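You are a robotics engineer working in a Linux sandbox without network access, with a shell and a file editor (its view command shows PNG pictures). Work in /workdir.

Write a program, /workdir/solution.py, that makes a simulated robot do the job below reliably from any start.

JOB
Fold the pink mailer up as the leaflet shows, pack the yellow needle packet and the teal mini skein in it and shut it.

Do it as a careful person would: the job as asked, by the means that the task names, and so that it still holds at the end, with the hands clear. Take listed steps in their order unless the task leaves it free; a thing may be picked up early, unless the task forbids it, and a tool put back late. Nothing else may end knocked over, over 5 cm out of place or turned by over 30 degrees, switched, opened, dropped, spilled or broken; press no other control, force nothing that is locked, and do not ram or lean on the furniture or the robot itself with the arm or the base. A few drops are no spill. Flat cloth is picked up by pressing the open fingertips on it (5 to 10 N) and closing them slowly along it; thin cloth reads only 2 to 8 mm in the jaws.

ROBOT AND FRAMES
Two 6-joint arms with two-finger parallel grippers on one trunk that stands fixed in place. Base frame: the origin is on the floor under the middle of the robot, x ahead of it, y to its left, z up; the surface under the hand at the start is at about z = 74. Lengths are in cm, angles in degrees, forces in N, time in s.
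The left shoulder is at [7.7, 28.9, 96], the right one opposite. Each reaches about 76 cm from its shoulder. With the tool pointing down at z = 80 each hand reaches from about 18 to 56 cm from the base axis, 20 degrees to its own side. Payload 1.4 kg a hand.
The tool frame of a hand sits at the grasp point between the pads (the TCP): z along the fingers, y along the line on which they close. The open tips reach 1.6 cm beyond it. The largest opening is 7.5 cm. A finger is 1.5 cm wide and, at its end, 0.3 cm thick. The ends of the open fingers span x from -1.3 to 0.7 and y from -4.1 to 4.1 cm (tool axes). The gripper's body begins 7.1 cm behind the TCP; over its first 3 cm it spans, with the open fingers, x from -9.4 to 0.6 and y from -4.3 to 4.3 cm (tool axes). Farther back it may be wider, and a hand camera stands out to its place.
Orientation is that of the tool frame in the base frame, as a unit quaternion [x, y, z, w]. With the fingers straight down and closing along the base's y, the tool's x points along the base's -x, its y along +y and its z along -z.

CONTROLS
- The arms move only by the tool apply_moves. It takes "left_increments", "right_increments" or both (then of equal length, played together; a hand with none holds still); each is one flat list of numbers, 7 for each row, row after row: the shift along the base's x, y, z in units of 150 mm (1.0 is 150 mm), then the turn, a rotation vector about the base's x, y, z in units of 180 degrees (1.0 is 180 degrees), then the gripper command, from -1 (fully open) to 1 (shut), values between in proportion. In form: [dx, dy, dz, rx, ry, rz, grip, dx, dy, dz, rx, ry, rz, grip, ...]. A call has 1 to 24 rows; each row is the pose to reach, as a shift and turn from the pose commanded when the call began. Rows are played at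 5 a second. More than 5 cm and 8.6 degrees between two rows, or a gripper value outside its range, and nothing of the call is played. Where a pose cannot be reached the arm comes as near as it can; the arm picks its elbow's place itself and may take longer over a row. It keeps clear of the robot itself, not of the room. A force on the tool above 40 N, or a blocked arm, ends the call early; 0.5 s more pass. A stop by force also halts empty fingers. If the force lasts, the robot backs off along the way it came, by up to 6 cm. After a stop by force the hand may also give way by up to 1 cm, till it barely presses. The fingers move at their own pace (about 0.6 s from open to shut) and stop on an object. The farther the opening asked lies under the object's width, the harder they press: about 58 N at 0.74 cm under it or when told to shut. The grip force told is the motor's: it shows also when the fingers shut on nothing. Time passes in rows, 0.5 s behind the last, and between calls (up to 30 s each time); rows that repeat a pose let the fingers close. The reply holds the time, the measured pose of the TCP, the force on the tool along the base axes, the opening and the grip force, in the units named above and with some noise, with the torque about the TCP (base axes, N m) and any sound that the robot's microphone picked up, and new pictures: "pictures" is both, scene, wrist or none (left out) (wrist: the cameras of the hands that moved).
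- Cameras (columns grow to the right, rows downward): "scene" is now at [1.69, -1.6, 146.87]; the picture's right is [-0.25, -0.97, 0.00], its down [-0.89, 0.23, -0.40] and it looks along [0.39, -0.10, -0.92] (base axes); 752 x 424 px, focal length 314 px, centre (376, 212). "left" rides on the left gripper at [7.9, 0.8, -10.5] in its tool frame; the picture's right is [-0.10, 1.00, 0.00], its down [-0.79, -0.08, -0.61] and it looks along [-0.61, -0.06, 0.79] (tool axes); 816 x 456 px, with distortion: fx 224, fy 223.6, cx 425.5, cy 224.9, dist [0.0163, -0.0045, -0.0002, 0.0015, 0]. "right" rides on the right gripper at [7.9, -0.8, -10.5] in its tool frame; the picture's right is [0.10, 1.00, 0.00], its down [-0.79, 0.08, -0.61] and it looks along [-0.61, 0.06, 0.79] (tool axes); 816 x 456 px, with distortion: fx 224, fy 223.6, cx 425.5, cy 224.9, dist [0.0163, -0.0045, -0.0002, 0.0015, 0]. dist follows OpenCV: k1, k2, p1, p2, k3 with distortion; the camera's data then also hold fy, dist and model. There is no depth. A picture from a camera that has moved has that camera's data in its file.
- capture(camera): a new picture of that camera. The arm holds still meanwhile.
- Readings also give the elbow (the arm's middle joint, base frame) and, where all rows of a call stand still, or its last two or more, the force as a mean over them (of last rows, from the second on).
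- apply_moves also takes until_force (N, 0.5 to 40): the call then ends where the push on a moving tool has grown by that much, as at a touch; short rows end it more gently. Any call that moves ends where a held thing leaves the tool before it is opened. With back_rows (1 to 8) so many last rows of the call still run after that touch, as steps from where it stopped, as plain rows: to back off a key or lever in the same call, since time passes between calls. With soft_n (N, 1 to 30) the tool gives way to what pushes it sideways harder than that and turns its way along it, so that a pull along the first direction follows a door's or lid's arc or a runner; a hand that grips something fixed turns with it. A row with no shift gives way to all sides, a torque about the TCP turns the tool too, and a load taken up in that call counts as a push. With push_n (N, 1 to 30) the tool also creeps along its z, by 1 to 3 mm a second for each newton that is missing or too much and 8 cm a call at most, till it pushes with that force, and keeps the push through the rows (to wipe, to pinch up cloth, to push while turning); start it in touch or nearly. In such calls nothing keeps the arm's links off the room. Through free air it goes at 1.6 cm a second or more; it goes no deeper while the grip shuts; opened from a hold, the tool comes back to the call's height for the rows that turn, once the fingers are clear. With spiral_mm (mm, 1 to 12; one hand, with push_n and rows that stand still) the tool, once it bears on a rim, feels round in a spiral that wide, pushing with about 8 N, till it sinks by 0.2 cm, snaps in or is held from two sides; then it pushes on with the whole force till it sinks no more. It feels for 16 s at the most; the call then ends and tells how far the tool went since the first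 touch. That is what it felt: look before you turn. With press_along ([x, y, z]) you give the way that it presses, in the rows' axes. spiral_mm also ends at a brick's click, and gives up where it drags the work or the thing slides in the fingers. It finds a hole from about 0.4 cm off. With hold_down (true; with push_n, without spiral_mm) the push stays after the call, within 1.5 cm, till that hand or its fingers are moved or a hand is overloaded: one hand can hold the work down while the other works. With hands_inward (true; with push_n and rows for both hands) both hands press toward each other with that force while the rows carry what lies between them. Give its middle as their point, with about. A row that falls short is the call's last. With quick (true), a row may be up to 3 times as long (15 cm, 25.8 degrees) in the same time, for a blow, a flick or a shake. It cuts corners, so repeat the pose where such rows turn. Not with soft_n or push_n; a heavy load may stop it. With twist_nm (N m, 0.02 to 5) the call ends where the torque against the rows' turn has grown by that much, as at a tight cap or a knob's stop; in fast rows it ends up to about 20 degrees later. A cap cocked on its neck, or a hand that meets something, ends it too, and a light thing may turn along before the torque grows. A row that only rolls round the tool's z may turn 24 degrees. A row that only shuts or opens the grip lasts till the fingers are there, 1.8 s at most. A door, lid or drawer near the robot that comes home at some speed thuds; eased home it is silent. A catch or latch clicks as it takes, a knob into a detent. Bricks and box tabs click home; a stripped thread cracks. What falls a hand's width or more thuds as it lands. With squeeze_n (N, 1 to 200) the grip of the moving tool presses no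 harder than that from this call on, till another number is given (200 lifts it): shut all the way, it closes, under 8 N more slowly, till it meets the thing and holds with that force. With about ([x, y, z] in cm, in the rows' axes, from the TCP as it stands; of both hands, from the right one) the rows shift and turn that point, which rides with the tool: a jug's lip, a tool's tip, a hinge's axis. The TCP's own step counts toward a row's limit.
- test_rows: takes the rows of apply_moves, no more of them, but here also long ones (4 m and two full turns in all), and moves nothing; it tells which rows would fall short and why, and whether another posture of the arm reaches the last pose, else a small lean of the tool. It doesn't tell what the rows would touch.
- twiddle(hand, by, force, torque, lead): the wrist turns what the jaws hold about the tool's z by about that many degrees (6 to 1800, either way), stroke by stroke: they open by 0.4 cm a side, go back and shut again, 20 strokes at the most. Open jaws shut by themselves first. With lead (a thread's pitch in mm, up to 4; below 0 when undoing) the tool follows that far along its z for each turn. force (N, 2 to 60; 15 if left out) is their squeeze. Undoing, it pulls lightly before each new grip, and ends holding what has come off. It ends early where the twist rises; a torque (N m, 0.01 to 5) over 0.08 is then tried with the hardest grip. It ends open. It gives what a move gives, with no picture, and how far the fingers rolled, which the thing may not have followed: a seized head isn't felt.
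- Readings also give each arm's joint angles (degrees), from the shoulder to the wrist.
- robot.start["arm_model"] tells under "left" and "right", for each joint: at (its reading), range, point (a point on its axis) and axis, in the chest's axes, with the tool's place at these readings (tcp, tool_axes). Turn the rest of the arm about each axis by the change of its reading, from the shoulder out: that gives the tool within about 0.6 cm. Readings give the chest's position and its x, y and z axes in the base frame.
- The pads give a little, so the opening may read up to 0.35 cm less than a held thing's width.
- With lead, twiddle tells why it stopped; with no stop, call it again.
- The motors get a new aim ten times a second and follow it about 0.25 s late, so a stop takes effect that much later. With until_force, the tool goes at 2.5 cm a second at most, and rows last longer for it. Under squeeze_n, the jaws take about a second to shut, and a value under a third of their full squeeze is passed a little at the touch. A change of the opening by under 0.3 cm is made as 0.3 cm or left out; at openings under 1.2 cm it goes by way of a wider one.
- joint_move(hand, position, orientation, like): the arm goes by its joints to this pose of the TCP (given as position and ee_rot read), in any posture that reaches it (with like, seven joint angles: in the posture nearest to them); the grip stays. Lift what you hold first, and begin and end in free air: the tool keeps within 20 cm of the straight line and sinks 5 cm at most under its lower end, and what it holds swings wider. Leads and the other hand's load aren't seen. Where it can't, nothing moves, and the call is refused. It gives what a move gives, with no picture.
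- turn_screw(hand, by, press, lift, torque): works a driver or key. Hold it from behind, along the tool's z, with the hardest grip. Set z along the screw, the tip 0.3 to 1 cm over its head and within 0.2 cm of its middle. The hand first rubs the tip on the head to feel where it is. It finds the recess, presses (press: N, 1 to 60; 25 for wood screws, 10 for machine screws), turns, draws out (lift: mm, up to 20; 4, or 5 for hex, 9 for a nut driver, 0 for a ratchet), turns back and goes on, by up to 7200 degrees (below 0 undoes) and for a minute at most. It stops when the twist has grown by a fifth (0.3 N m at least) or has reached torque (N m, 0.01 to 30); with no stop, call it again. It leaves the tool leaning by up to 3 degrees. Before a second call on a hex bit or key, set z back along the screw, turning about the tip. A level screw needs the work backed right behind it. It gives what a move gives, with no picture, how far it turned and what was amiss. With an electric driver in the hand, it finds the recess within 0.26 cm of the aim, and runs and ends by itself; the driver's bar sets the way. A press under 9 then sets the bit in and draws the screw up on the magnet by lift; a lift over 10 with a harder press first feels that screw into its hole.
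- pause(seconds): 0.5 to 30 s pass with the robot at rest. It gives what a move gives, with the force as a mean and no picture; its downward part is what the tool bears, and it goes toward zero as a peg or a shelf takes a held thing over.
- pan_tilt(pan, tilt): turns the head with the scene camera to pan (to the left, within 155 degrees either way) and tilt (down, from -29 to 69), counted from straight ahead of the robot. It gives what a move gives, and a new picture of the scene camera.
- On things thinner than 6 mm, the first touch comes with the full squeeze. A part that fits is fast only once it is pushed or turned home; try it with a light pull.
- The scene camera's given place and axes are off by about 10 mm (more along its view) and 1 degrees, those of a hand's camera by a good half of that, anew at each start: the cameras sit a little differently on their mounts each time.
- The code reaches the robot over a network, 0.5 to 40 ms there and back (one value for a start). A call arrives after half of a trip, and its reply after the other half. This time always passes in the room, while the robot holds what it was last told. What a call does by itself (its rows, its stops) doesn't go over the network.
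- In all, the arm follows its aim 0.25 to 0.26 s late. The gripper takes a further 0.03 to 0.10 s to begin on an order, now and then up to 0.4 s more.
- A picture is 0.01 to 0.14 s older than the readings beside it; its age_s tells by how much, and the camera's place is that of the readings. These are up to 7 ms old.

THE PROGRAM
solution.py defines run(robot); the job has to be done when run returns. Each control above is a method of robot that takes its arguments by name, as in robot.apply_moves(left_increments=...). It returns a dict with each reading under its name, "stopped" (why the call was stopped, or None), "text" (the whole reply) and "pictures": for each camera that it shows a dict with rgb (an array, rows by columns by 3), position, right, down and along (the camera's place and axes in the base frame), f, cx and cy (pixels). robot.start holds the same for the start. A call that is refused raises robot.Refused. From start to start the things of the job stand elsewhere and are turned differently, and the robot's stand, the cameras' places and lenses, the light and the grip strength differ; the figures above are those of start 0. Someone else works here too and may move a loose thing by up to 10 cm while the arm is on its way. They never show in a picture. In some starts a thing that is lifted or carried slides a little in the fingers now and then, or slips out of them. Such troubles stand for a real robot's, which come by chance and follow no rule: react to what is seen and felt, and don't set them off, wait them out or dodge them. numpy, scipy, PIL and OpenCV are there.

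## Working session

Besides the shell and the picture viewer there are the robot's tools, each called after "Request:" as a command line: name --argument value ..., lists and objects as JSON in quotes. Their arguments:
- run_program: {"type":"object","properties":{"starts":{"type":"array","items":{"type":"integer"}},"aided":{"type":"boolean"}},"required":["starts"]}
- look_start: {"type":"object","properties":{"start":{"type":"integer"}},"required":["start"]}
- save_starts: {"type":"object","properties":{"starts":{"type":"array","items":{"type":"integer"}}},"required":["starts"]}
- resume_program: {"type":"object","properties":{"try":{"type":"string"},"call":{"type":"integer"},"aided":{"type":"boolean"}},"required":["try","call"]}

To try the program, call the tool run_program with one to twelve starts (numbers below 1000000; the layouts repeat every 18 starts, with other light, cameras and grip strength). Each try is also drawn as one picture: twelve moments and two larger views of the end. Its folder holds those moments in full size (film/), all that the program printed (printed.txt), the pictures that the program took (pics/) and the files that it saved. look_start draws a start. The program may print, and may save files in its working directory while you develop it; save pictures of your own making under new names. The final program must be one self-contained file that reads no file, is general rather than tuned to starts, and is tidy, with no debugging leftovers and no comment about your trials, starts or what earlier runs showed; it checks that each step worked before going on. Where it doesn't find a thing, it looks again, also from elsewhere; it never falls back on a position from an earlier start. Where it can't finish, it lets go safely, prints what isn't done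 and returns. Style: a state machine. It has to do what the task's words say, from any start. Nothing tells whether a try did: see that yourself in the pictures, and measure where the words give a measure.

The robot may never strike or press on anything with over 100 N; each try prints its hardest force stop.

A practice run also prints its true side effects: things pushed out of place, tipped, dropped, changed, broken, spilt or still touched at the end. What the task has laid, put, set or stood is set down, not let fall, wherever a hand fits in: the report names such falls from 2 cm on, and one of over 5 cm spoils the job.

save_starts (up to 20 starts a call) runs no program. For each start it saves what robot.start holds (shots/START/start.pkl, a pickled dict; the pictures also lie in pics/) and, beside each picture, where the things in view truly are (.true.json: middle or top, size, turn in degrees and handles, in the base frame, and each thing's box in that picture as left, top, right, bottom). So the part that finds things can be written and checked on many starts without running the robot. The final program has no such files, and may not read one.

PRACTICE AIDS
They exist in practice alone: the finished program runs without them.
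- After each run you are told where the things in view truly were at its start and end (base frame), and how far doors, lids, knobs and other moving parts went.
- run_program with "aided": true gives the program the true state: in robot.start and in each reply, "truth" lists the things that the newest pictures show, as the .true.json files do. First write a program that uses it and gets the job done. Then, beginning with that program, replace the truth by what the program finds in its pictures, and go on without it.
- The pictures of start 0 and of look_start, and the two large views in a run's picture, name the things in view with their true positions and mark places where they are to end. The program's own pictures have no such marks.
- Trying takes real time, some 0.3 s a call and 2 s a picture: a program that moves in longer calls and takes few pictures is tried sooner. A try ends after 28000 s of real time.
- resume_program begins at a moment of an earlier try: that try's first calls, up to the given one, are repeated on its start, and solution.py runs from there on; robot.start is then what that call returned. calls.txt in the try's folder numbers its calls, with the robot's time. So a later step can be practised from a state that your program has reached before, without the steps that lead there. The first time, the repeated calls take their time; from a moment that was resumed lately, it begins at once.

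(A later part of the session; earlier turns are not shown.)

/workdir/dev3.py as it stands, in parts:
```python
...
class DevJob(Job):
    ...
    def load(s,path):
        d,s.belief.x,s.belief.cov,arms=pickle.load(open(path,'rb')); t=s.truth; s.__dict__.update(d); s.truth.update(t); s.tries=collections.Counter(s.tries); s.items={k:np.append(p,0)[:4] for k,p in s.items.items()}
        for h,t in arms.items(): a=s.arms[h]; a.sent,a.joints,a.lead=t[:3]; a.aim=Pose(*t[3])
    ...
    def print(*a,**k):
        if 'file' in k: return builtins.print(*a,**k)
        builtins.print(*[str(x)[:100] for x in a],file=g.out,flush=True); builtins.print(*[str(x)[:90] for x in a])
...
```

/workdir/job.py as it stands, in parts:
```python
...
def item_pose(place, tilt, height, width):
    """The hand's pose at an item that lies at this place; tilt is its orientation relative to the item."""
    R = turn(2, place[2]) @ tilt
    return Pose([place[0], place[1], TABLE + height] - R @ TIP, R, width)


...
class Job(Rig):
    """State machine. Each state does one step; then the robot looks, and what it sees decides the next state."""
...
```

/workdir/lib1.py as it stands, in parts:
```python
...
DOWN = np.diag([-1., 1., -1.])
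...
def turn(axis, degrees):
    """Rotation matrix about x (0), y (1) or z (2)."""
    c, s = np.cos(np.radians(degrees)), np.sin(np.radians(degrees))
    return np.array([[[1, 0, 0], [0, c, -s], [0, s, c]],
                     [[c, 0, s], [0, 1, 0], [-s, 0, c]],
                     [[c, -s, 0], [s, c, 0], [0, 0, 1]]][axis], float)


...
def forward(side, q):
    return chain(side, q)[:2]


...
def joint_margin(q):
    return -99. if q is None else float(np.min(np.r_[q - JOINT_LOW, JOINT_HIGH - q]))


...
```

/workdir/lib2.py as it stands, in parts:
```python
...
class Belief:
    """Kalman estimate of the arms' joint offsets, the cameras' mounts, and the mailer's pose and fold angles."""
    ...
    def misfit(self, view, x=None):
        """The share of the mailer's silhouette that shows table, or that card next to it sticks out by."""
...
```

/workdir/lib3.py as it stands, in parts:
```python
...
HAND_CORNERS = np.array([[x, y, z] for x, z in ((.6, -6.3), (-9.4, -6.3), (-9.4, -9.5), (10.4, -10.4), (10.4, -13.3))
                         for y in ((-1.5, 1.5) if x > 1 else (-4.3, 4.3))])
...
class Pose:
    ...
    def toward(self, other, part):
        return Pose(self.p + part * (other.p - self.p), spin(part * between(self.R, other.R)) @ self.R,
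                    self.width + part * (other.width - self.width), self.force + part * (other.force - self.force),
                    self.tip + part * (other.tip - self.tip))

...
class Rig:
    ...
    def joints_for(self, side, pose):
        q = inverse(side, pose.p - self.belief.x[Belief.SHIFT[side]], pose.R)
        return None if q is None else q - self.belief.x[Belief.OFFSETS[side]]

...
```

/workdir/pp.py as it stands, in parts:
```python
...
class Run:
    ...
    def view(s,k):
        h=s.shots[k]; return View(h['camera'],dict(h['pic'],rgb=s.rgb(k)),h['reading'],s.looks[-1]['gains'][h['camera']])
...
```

```bash
cd /workdir && cat t14.py; cat exp/probe.py; sed -n 275,345p lib2.py; ls runs | tail -15; cat sm.sh c.sh lg.sh
```

```text
from job import *
J=Job.__new__(Job); J.belief=Belief()
def ok(side,pose,lim):
    q=J.joints_for(side,pose)
    if joint_margin(q)<4 or q[2]<28: return False
    p,R=forward(side,q); x,_,z=(p+HAND_CORNERS@R.T).T
    return np.all((x>lim)|(z>89.5))
def feas(place,flips,leans,sways,lim=18.6):
    for flip,lean,sway in itertools.product(flips,leans,sways):
        tilt=turn(2,flip)@turn(0,sway)@turn(1,-lean)@DOWN
        if ok('right',item_pose(place,tilt,.8,6.5),lim) and ok('right',item_pose(place,tilt,7,6.5),lim):
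            low=item_pose(place,tilt,.8,6.5); goal=item_pose((37,-38,-flip),tilt,.8,6.5)
            if all(ok('right',low.toward(goal,t),17) for t in np.linspace(0,1,9)): return flip,lean,sway
for label,a in (('now',((0,180),(15,0,32,-15,45,-32),(0,10,-10,20,-20,30,-30))),('twist',((0,180,30,-30,150,210),(15,0,32,-15,45,-32),(0,10,-10,20,-20))),('twist-45',((0,180,30,-30,150,210),(15,0,32,-15,45,-32,55),(0,10,-10,20,-20)))):
    print(label)
    for y in (-25,-42):
        out=[]
        for yaw in (0,30,65,90,115,150):
            for x in np.arange(12,28):
                f=feas((x,y,yaw),*a)
                if f: out.append(f'{yaw}:{x:.0f}{f}'); break
        print(' ',y,*out)
def run(robot):
    g=DevJob(robot); g.load(CFG['load']); side='right'; res=[]
    print(g.items['packet'], g.belief.x[g.belief.OFFSETS[side]])
    p0,R0=g.arms[side].sent
    def test(qs):
        rows=[]
        for q in qs:
            p,R=forward(side,q); rows+=[*(p-p0)/15,*between(R0,R)/180,-.7]
        return robot.test_rows(right_increments=[float(v) for v in rows])['text']
    rng=np.random.default_rng(0); n=0
    while n<260:
        tip=np.array([rng.uniform(12,24),rng.uniform(-56,-22),TABLE+rng.choice([.8,.8,5])])
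        R=turn(1,rng.uniform(-10,35))@turn(0,rng.uniform(-45,45))@turn(2,rng.uniform(-130,130))@DOWN
        q=inverse(side,tip-R@TIP,R)
        if joint_margin(q)<2: continue
        p,R=forward(side,q); c=(p+HAND_CORNERS@R.T)
        if not 11<c[:,0].min()<22: continue
        hi=inverse(side,p+[10,0,3],R)
        if joint_margin(hi)<1: continue
        n+=1; t=test([hi,q]); res.append((q,t))
        if n<4: print(t[:400])
    pickle.dump(res,open('probe.pkl','wb'))
    def angle(self, panel):
        return self.x[self.ANGLES][PANEL[panel]]

    def spread(self, panel):
        return np.sqrt(np.diag(self.cov)[self.ANGLES][PANEL[panel]])

    def frame(self, x=None):
        pose = (self.x if x is None else x)[self.POSE]
        return pose[:3].copy(), spin([pose[3], pose[4], 0]) @ turn(2, pose[5])

    def camera(self, view, x=None, lash=np.zeros(6)):
        """The camera's true place and axes in the base frame."""
        x = self.x if x is None else x
        mount = x[self.MOUNT[view.camera]]
        if view.camera == 'scene':
            return view.position + view.axes @ (mount[:3] + .1 * lash[:3]), view.axes @ spin(mount[3:] + .1 * lash[3:])
        p, R = forward(view.camera, view.joints[view.camera] + x[self.OFFSETS[view.camera]] + lash)
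        p = p + x[self.SHIFT[view.camera]]
        return p + R @ (CAMERA_AT[view.camera] + mount[:3]), R @ spin(mount[3:]) @ view.mount

    def eye(self, view, x=None, lash=np.zeros(6)):
        """The camera's place and axes in the mailer frame."""
        (origin, frame), (p, R) = self.frame(x), self.camera(view, x, lash)
        return frame.T @ (p - origin), frame.T @ R

    def learn_finger_ends(self, views):
        view, seen = views[0], find_finger_ends(views).ravel()
        k = self.MOUNT[view.camera]

        def predict(mount):
            return view.project(FINGER_ENDS, CAMERA_AT[view.camera] + mount[:3], spin(mount[3:]) @ view.mount).ravel()

        x = self.x.copy()
        for _ in range(3):
            slope = np.zeros((4, len(x)))
            slope[:, k] = np.array([(predict(x[k] + 1e-3 * e) - predict(x[k])) / 1e-3 for e in np.eye(6)]).T
            gain = self.cov @ slope.T @ np.linalg.inv(slope @ self.cov @ slope.T + .6 ** 2 * np.eye(4))
            x = self.x + gain @ (seen - predict(x[k]) + slope @ (x - self.x))
        self.x, self.cov = x, self.cov - gain @ slope @ self.cov

    def linearise(self, view, x, lash, i, cut, found, normal):
        """Distances of the matched edges from the predicted outline, and their slopes over state and backlash."""
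        eye, axes = self.eye(view, x, lash)
        angles = x[self.ANGLES]

        def outline(angles):
            return np.where(cut, *rim_points(eye, angles, i)[1::-1])

        def miss(points, eye, axes):
            return np.sum((view.project(points, eye, axes) - found) * normal, 1)

        points = outline(angles)
        error, full = miss(points, eye, axes), np.r_[x, lash]
        slope = np.zeros((len(i), len(full)))
        used = np.r_[self.MOUNT[view.camera], self.POSE, len(x):len(full)]
        if view.camera in SIGN:
            used = np.r_[used, self.OFFSETS[view.camera], self.SHIFT[view.camera]]
        for k, step in zip(used, 1e-3 * np.eye(len(full))[used]):
            moved = full + step
            slope[:, k] = (miss(points, *self.eye(view, moved[:-6], moved[-6:])) - error) / 1e-3
        for k in np.flatnonzero(np.diag(self.cov)[self.ANGLES] > .01):
            bent = outline(angles + 1e-2 * np.eye(len(angles))[k])
            slope[:, self.ANGLES.start + k] = np.clip((miss(bent, eye, axes) - error) / 1e-2, -20, 20)
        return error, slope

    def fit(self, views, reaches, start=None):
        """Fits the outline in the views: state, covariance, and the number of edge points that agree."""
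        n = len(self.x)
        prior = np.diag(np.r_[np.zeros(n), np.tile(self.BACKLASH ** -2, len(views))])
        prior[:n, :n] = np.linalg.inv(self.cov)
        mean = np.r_[self.x, np.zeros(6 * len(views))]
110_start58
110_start59
110_start60
110_start61
110_start62
111_start58
112_start58
113_start62
114_start58
115_start62
116_start60
117_start62
118_start62
119_start62
120_start55
#!/bin/bash
# sm.sh RUN...: only what is out of the ordinary (repeated states, troubles, BAD estimates), plus the last line
for d in $(for r in "$@"; do ls -d runs/$r*; done); do echo "#### $d"; python3 - $d/log.txt <<'P'
import sys,re,os
L=[re.sub(r' +',' ',re.sub(r' t=\d+','',l.rstrip())).replace('[ ','[') for l in open(sys.argv[1]) if not re.match(r' \d',l)]
B=[]
for l in L:
    if l.startswith('=='): B.append([l])
    elif B and not(l.startswith(' glance') or l.startswith(' calibrate')): B[-1].append(l)
key=lambda b:re.sub(r'^== \d+ ([^\[]*)\[.*',r'\1',b[0]).strip()
keys=[key(b) for b in B]; out=[]
for b,k in zip(B,keys):
    odd=os.environ.get('ALL') or keys.count(k)>1 and k!='align' or any(re.search('BAD|cut short|!|CRASH|Not done|Could not',l) for l in b[1:]) or b is B[-1]
    if odd: out.append('\n'+' '.join(b).replace('== ','').replace(' review err',' ~').replace('the force on the tool passed its limit at','')[:int(os.environ.get('W',230))]+'\n')
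    else: out.append(b[0].split()[1]+':'+k[:4]+k.partition(' ')[2][:1]+' ')
print(''.join(out).replace('\n\n','\n').strip())
P
done
#!/bin/bash
./lg.sh $1 $2 $3 | grep -v -e withdraw -e pinch_up -e in_step -e '^  !' | sed -E 's/ e\[/ [/; s/stopped in row ([0-9]+) \([a-z]+ hand\): the held[^|]*\|?/SLIP\1/; s/heard: //' | cut -c1-${W:-150}
#!/bin/bash
# lg.sh RUN [from to]: summary or the calls in a range
f=$(ls runs/$1*/log.txt | head -1)
if [ -z "$2" ]; then grep -v '^ [0-9]' $f | cut -c1-${W:-210}; else awk -v a=$2 -v b=$3 '/^ [0-9]/{n=$1} /^== [0-9]/{n=$2+.5} n>=a&&n<=b' $f | cut -c1-${W:-190}; fi
```

```bash
cd /workdir; ls runs/110_start55* | head -40; cat runs/110_start55*/printed.txt
```

```text
calls.txt
ck0.pkl
ck108.pkl
ck125.pkl
ck160.pkl
ck186.pkl
ck212.pkl
ck224.pkl
ck242.pkl
ck286.pkl
ck302.pkl
ck341.pkl
ck365.pkl
ck378.pkl
ck389.pkl
ck400.pkl
ck411.pkl
ck49.pkl
ck5.pkl
ck65.pkl
ck78.pkl
data.pkl
film
film.png
log.txt
pics
printed.txt
solution.py
park packet was cut short: the packet is not in the jaws
park packet was cut short: right hand out of reach, approached as far as the arm can: row 9 (row 9: the arm would mee
park packet was cut short: right hand out of reach, approached as far as the arm can: row 9 (row 9: the arm would mee
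park packet was cut short: right hand out of reach, approached as far as the arm can: row 10 (row 10: the arm would m
park packet was cut short: right hand out of reach, approached as far as the arm can: row 10 (row 10: the arm would m
Gave up at the step park packet - not done: packing the skein, packing the packet, shutting the lid
```

```bash
cd /workdir && ./c.sh 110_start55 365 400; python3 t14.py; ls runs/110_start55/film
```

```text
== 365 park packet [ 36.3   0.1 -89. ] front=90 back=91 lid=-9 flap=63 RW=16 t=801
 366 take:6 R[37.1 -11.6 6.9] [-0.1 -0.4 -0.1] f[0 0 1] w6.6 
 369 take:14 R[37.2 -12. 0.7] [-0.1 -0.5 -0.1] f[0 0 0] w6.6 
 370 take:15 R[37.3 -11.7 0.6] [0.1 -0.2 -0.2] f[1 0 0] w0.0 
park packet was cut short: the packet is not in the jaws
 371 back_off:5 L[-20.7 -5.4 21.7] [0.1 0.3 0.1] f[0 0 -1] w7.5 
 372 back_off:5 R[38.7 -12. 8.5] [0.3 0.4 0.1] f[0 -1 0] w1.5 
 review err[ 0.3 0.2 -0.4] 
== 378 park packet [ 36.3   0.1 -89. ] front=90 back=91 lid=-9 flap=63 RW=16 t=822
 379 take:6 R[38.5 -17.6 7.8] [-3.3 1.9 0.8] f[0 1 1] w6.5 right hand out of reach, approached as far as the arm can: row 9 (row 
park packet was cut short: right hand out of reach, approached as far as the arm can: row 9 (row 9: the arm would meet the robo
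 380 back_off:5 L[-20.9 -5.4 21.4] [0. 0.4 0.1] f[1 0 -1] w7.5 
 381 back_off:5 R[38.9 -15.5 15.4] [0.2 0.3 -0.1] f[0 0 0] w7.5 
 review err[ 0.3 0.2 -0.3] 
== 389 park packet [ 36.3   0.1 -89. ] front=90 back=91 lid=-9 flap=63 RW=16 t=836
 390 take:6 R[38.1 -17.6 8.1] [-4.1 2.1 1.1] f[-1 0 0] w6.6 right hand out of reach, approached as far as the arm can: row 9 (row 
park packet was cut short: right hand out of reach, approached as far as the arm can: row 9 (row 9: the arm would meet the robo
 391 back_off:5 L[-20.8 -5.3 21.4] [0. 0.3 0.1] f[-1 0 -2] w7.5 
 392 back_off:5 R[38.8 -15.4 15.6] [0.3 0.4 -0.1] f[1 0 -1] w7.5 
 review err[ 0.3 0.2 -0.3] 
now
  -25 0:15(0, -32, 0) 30:18(0, -32, 0) 65:18(0, -15, 30) 90:19(0, 15, 30) 115:18(180, -15, -30) 150:17(180, -32, -10)
  -42 0:15(0, -32, 0) 30:18(0, -32, 0) 65:18(0, -15, 30) 90:19(0, 0, 30) 115:18(180, -15, -30) 150:17(180, -32, -10)
twist
  -25 0:15(0, -32, 0) 30:15(-30, -32, 0) 65:18(-30, -32, 0) 90:19(210, -32, -20) 115:17(210, -32, -20) 150:15(210, -32, 0)
  -42 0:15(0, -32, 0) 30:15(-30, -32, 0) 65:18(-30, -32, 0) 90:19(210, -32, -20) 115:17(210, -32, -20) 150:15(210, -32, 0)
twist-45
  -25 0:15(0, -32, 0) 30:15(-30, -32, 0) 65:18(-30, -32, 0) 90:19(210, -32, -20) 115:17(210, -32, -20) 150:15(210, -32, 0)
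  -42 0:15(0, -32, 0) 30:15(-30, -32, 0) 65:18(-30, -32, 0) 90:19(210, -32, -20) 115:17(210, -32, -20) 150:15(210, -32, 0)
00_0s.png
01_40s.png
02_72s.png
03_111s.png
04_190s.png
05_323s.png
06_434s.png
07_573s.png
08_677s.png
09_799s.png
10_836s.png
11_878s.png
```

View /workdir/runs/110_start55/film.png

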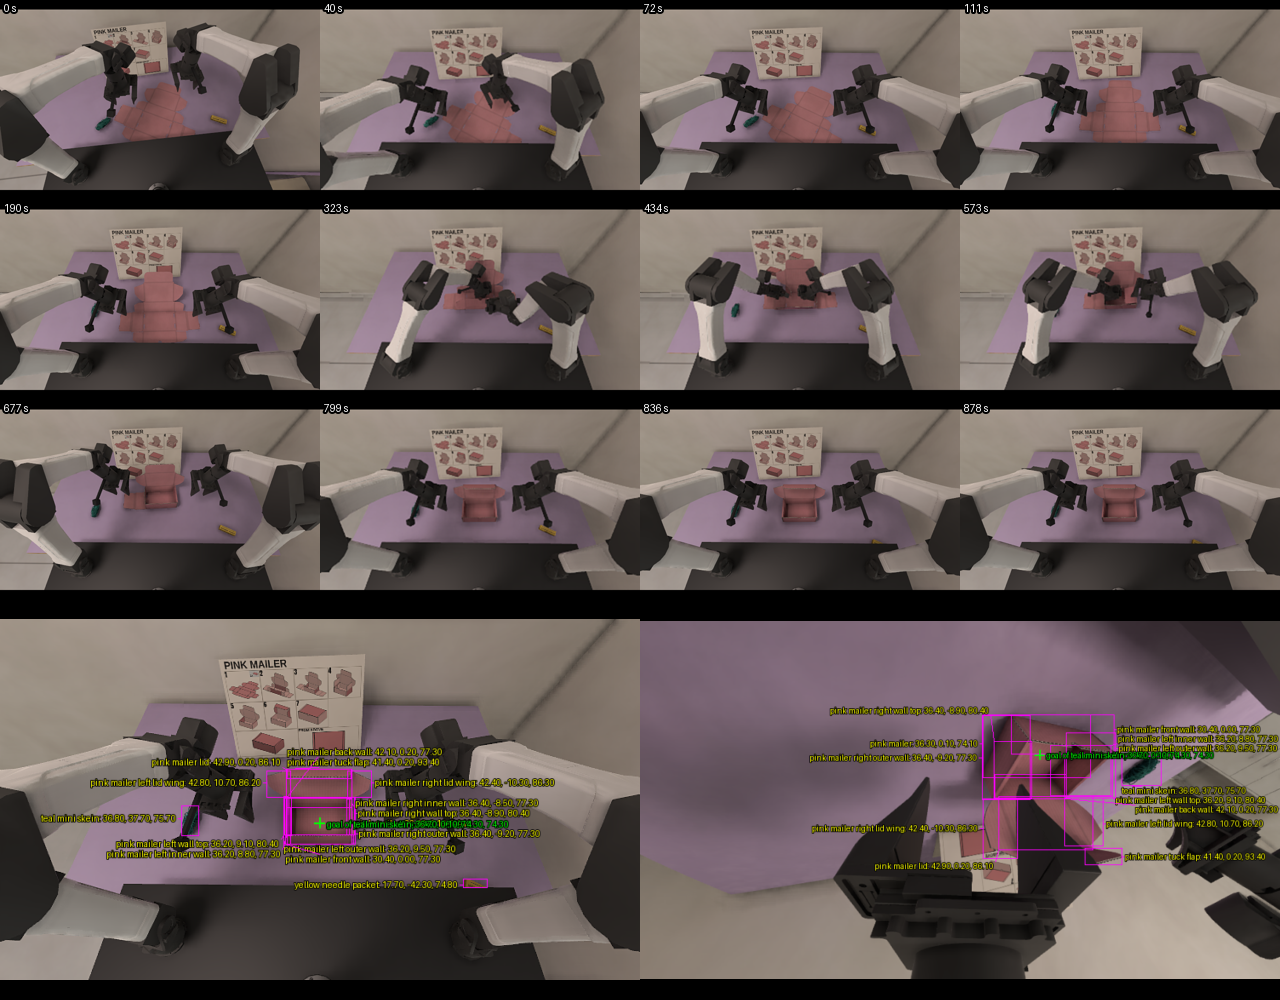

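```bash
cd /workdir && cat > t15.py <<'E'
from job import *
J=Job.__new__(Job); J.belief=Belief()
def ok(side,pose,lim):
    q=J.joints_for(side,pose)
    if joint_margin(q)<4 or q[2]<28: return False
    p,R=forward(side,q); x,_,z=(p+HAND_CORNERS@R.T).T
    return np.all((x>lim)|(z>89.5))
def feas(place,flips,leans,sways,lim=18.6):
    for sway,flip,lean in itertools.product(sways,flips,leans):
        tilt=turn(2,flip)@turn(0,sway)@turn(1,-lean)@DOWN
        if ok('right',item_pose(place,tilt,.8,6.5),lim) and ok('right',item_pose(place,tilt,7,6.5),lim):
            low=item_pose(place,tilt,.8,6.5); goal=item_pose((37,-38,-flip),tilt,.8,6.5)
            if all(ok('right',low.toward(goal,t),17) for t in np.linspace(0,1,9)): return flip,lean,sway
for label,a in (('t45',((0,180,45,-45,135,225),(15,0,32,-15,45,-32,-40),(0,10,-10,20,-20))),('t40',((0,180,40,-40,140,220),(15,0,32,-15,45,-32,-40),(0,15,-15)))):
    print(label)
    for y in (-25,-33,-42):
        out=[]
        for yaw in (0,30,50,65,80,90,100,115,130,150):
            for x in np.arange(12,28,.5):
                f=feas((x,y,yaw),*a)
                if f: out.append(f'{yaw}:{x:.1f}{f}'.replace(' ','')); break
        print(' ',y,*out)
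E
python3 t15.py; python3 - <<'E'
import json,glob
for n in range(18):
    f=glob.glob(f'/workdir/shots/{n}/pics/*scene*.true.json')
    t=json.load(open(f[0])); 
    T=t if isinstance(t,list) else t.get('things',t)
    print(n,[(x['name'][:6],[round(v) for v in x['centre'][:2]],round(x['yaw'])) for x in T if 'skein' in x['name'] or 'packet' in x['name']])
E
```

```text
t45
  -25 0:15.0(0,-32,0) 30:16.0(-45,-32,-10) 50:15.5(-45,-32,0) 65:17.0(-45,-32,0) 80:18.0(-45,-32,0) 90:17.5(225,-32,-20) 100:17.0(225,-32,-20) 115:16.5(225,-32,-10) 130:15.5(225,-32,0) 150:16.5(225,-32,0)
  -33 0:15.0(0,-32,0) 30:16.0(-45,-32,-10) 50:15.5(-45,-32,0) 65:17.0(-45,-32,0) 80:18.0(-45,-32,0) 90:17.5(225,-32,-20) 100:17.0(225,-32,-20) 115:16.5(225,-32,-10) 130:15.5(225,-32,0) 150:16.5(225,-32,0)
  -42 0:15.0(0,-32,0) 30:16.0(-45,-32,-10) 50:15.5(-45,-32,0) 65:17.0(-45,-32,0) 80:18.0(-45,-32,0) 90:17.5(225,-32,-20) 100:17.0(225,-32,-20) 115:16.5(225,-32,-10) 130:15.5(225,-32,0) 150:16.5(225,-32,0)
t40
  -25 0:15.0(0,-32,0) 30:15.5(-40,-32,-15) 50:16.0(-40,-32,0) 65:17.5(-40,-32,0) 80:18.5(-40,-32,0) 90:18.0(220,-32,-15) 100:17.5(220,-32,-15) 115:16.5(220,-32,-15) 130:15.5(220,-32,-15) 150:16.0(220,-32,0)
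  -33 0:15.0(0,-32,0) 30:15.5(-40,-32,-15) 50:16.0(-40,-32,0) 65:17.5(-40,-32,0) 80:18.5(-40,-32,0) 90:18.0(220,-32,-15) 100:17.5(220,-32,-15) 115:16.5(220,-32,-15) 130:15.5(220,-32,-15) 150:16.0(220,-32,0)
  -42 0:15.0(0,-32,0) 30:15.5(-40,-32,-15) 50:16.0(-40,-32,0) 65:17.5(-40,-32,0) 80:18.5(-40,-32,0) 90:18.0(220,-32,-15) 100:17.5(220,-32,-15) 115:16.5(220,-32,-15) 130:15.5(220,-32,-15) 150:16.0(220,-32,0)
0 [('yellow', [43, -32], 119), ('teal m', [29, 20], -19)]
1 [('yellow', [26, -37], 64), ('teal m', [30, 27], -49)]
2 [('yellow', [42, -32], 80), ('teal m', [52, 20], -47)]
3 [('yellow', [37, -29], 156), ('teal m', [24, 30], 22)]
4 [('yellow', [27, -31], -89), ('teal m', [35, 33], 11)]
5 [('yellow', [42, -33], -81), ('teal m', [39, 34], -26)]
6 [('yellow', [32, -41], -42), ('teal m', [48, 26], -33)]
7 [('yellow', [40, -32], 141), ('teal m', [44, 28], 6)]
8 [('yellow', [47, -37], 99), ('teal m', [36, 26], -24)]
9 [('yellow', [25, -20], -150), ('teal m', [54, 40], -22)]
10 [('yellow', [67, -17], 169), ('teal m', [62, 34], -27)]
11 [('yellow', [41, -28], -150), ('teal m', [41, 26], -36)]
12 [('yellow', [46, -37], 10), ('teal m', [51, 24], 23)]
13 [('yellow', [47, -12], -40), ('teal m', [52, 33], -1)]
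14 [('yellow', [44, -29], -24), ('teal m', [36, 29], -5)]
15 [('yellow', [38, -29], -152), ('teal m', [58, 27], -41)]
16 [('yellow', [46, -45], -60), ('teal m', [59, 28], -9)]
17 [('yellow', [33, -31], -143), ('teal m', [43, 36], -33)]
```

```bash
cd /workdir && cat pp.py; cat dry.py | head -60
```

```text
# helpers for offline work on a run's data.pkl
import pickle,glob,json,os
from job import *
np.set_printoptions(precision=1,suppress=True,linewidth=200)
class Run:
    def __init__(s,name):
        s.dir=glob.glob(f'runs/{name}*')[0]; s.__dict__.update(pickle.load(open(s.dir+'/data.pkl','rb'))); s.files=None
    def rgb(s,k):
        if s.files is None:
            f=s.dir+'/keys.pkl'
            if not os.path.exists(f): pickle.dump({int(cv2.imread(p)[::7,::7].sum()):p for p in glob.glob(s.dir+'/pics/*.png')},open(f,'wb'))
            s.files=pickle.load(open(f,'rb'))
        return cv2.imread(s.files[s.shots[k]['key']])[...,::-1].copy()
    def view(s,k):
        h=s.shots[k]; return View(h['camera'],dict(h['pic'],rgb=s.rgb(k)),h['reading'],s.looks[-1]['gains'][h['camera']])
    def belief(s,look,truth=False):
        B=Belief(); B.x,B.cov=look['x'].copy(),look['cov'].copy()
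        if truth: B.x=look['after'].copy(); B.x[B.ANGLES]=s.shots[look['last']-1]['tang']
        return B
def overlay(view,B,scale=1,draw=True):
    im=cv2.resize(view.rgb,None,fx=scale,fy=scale,interpolation=cv2.INTER_CUBIC); eye,axes=B.eye(view); A=B.x[B.ANGLES]
    pts,mid,out,face=rim_points(eye,A); vis=cast(eye,pts,*fold(A)).min(0)>.985; px=view.project(pts,eye,axes)
    if draw:
        for p in px[vis&view.sees(pts,eye,axes)]: cv2.circle(im,tuple(np.round(((p+.5)*scale-.5)*8).astype(int).tolist()),6,(0,255,0),-1,cv2.LINE_AA,3)
    return im,px
def crop(view,B,size=460,draw=True,pad=10):
    _,px=overlay(view,B); lo=np.maximum(px.min(0)-pad,0); hi=np.minimum(px.max(0)+pad,view.rgb.shape[1::-1]); sc=size/max(hi-lo)
    im=overlay(view,B,sc,draw)[0]; a,b=(lo*sc).astype(int),(hi*sc).astype(int); im=im[a[1]:b[1],a[0]:b[0]][:size,:size]
    out=np.zeros((size,size,3),'u1'); out[:im.shape[0],:im.shape[1]]=im; return out
def sheet(tiles,cols,path='v/a.png'):
    tiles=list(tiles)
    while len(tiles)%cols: tiles.append(tiles[0]*0)
    cv2.imwrite(path,np.vstack([np.hstack(tiles[i:i+cols]) for i in range(0,len(tiles),cols)])[...,::-1])
# dry run with an ideal robot: reach, keep-out, crashes
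import pickle,json,glob,sys
from job import *
np.set_printoptions(precision=1,suppress=True,linewidth=200)
class Fake:
    class Refused(Exception): pass
    def __init__(s,st):
        s.start=st; s.r={k:v for k,v in st.items() if k.startswith(('left','right'))}; s.r.update(text='',stopped=None); s.n=0; s.rows=0
    def apply_moves(s,**a):
        s.n+=1
        for h in SIGN:
            if h+'_increments' in a:
                rows=np.reshape(a[h+'_increments'],(-1,7)); p,R=read_pose(s.r,h); assert len(rows)<=24
                s.r[h+'_position']=p+15*rows[-1,:3]; s.r[h+'_ee_rot']=Rot.from_matrix(spin(180*rows[-1,3:6])@R).as_quat(); s.r[h+'_grip_width']=max(2.3,(1-rows[-1,6])*3.75)
        s.rows+=len(rows)
        return dict(s.r,text='click click')
    def pause(s,**a): s.n+=1; return dict(s.r)
    pan_tilt=pause
class Dry(Job):
    def view(s,c): return None
    def glance(s,side): pass
    def explore(s):
        s.move_aside(); s.table=(PLAN_X>s.edge)&(PLAN_X<75)&(abs(PLAN_Y)<55); s.near_edge=s.edge; s.flat_x=s.fx; s.belief.place(*s.T['mailer'],1,1)
    def calibrate(s):
        s.belief.calibrate=lambda *a:True; Job.calibrate(s); s.items={n:np.array(s.T[n]) for n in ITEMS}
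    def review(s):
        for k,v in s.outcomes[0].items():
            if not(k.endswith('wing') and s.belief.angle(k)>80): s.belief.expect(k,v,1)
    def miss(s,side): return np.zeros(3)
    def load_on_other_finger(s,side): return 0
    def bear_down(s,side,pose,force): s.move(**{side:pose.moved(force=(0,0,-force))}); return 0
    def take(s,name,grasp):
        import job; p=s.items[name].copy(); job.find_item=lambda *a:p.copy(); s.belief.camera=lambda v:(0,0); return Job.take(s,name,grasp)
    def pack(s,name): Job.pack(s,name); s.items[name]=np.r_[s.belief.frame()[0][0],3 if name=='skein' else -3,0,0]
    def command(s,side,pose):
        q=s.joints_for(side,pose); c=pose.p+HAND_CORNERS@pose.R.T; low=c[c[:,2]<87]
        d=s.stat; 
        if q is not None:
            m=np.r_[q-JOINT_LOW,JOINT_HIGH-q]; d['margin']=min(d['margin'],(round(m.min()),side[0],int(m.argmin()))); d['elbow']=min(d['elbow'],round(q[2]))
        if len(low): d['x']=min(d['x'],round(low[:,0].min(),1))
        d['z']=min(d['z'],round(c[:,2].min()-TABLE,1))
        return super().command(side,pose)
    def step(s,state):
        s.stat=dict(margin=(99,),elbow=999,x=99,z=99); n,r=s.robot.n,s.robot.rows; super().step(state); d=s.stat
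        if s.verbose or d['margin'][0]<2 or d['elbow']<30 or d['x']<17.5: print('  ',*state,s.robot.n-n,'calls',s.robot.rows-r,'rows',*[f'{k}={v}' for k,v in d.items()])
        s.seq.append(state[0]+(' '+state[1] if state[0]=='park' else ''))
for n in map(int,sys.argv[1:] if __name__=="__main__" else []):
    st=pickle.load(open(f'shots/{n}/start.pkl','rb')); g=Dry(Fake(st)); g.T={}; g.seq=[]; g.verbose=len(sys.argv)==2
    for f in glob.glob(f'shots/{n}/pics/*.true.json'):
        tr=json.load(open(f)); tr=tr if isinstance(tr,list) else tr.get('things',tr)
        for t in tr:
            for k in ('skein','packet','mailer'):
                if t['name'].endswith(k): g.T[k]=[*t['centre'][:2],t['yaw'] if k!='mailer' else wrap(t['yaw']+90)-90]
    g.edge={10:29,16:29,5:22,6:22,8:22,12:22,13:22,15:22}.get(n,18.5); g.fx=float(np.clip(max({1:62,4:62,14:62,0:65}.get(n,70)-32,g.edge+5),30.5,34))
    print('start',n,g.T); g.run(); print('  ',g.seq[2:g.seq.index('lift_back')] if 'lift_back' in g.seq else g.seq)
```

```bash
cd /workdir && cat > t16.py <<'E'
from pp import *
import sys
for d in sorted(glob.glob('runs/110_*')+glob.glob('runs/101_*')+glob.glob('runs/117_*')+glob.glob('runs/119_*')):
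    r=Run(d[5:]); out=[]
    for l in r.looks:
        if l['kind']!='review': continue
        B=Belief(); B.x=l['after'].copy()
        try: m=B.misfit(r.view(l['first']))
        except Exception as e: continue
        out.append((m,l['state']))
    print(d[5:],'last %.3f'%out[-1][0],' '.join(f'{s[0]}:{m:.2f}' for m,s in sorted(out)[::-1][:3]))
E
python3 t16.py
```

```text
101_start49 last 0.000 raise_front:0.07 lift_edge:0.07 square_up:0.06
101_start50 last 0.001 roll_side:0.05 raise_front:0.05 fold_ears:0.05
101_start51 last 0.000 square_up:0.03 fold_ears:0.03 lift_edge:0.03
101_start52 last 0.000 fold_ears:0.04 fold_ears:0.04 raise_front:0.03
101_start53 last 0.000 roll_side:0.09 lift_edge:0.06 fold_ears:0.05
101_start54 last 0.000 fold_ears:0.07 fold_ears:0.06 roll_side:0.06
110_start55 last 0.000 fold_ears:0.04 raise_front:0.04 fold_ears:0.04
110_start56 last 0.000 roll_side:0.04 lift_edge:0.03 roll_side:0.03
110_start57 last 0.000 roll_side:0.07 lift_edge:0.06 roll_side:0.05
110_start58 last 0.000 lift_edge:0.05 roll_side:0.04 square_up:0.04
110_start59 last 0.000 roll_side:0.07 square_up:0.07 lift_edge:0.07
110_start60 last 0.000 roll_side:0.05 lift_edge:0.05 square_up:0.05
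110_start61 last 0.000 roll_side:0.10 lift_edge:0.07 roll_side:0.07
110_start62 last 0.000 roll_side:0.07 roll_side:0.06 lift_edge:0.06
117_start62 last 1.000 shut:1.00
119_start62 last 0.000 shut:0.00
```

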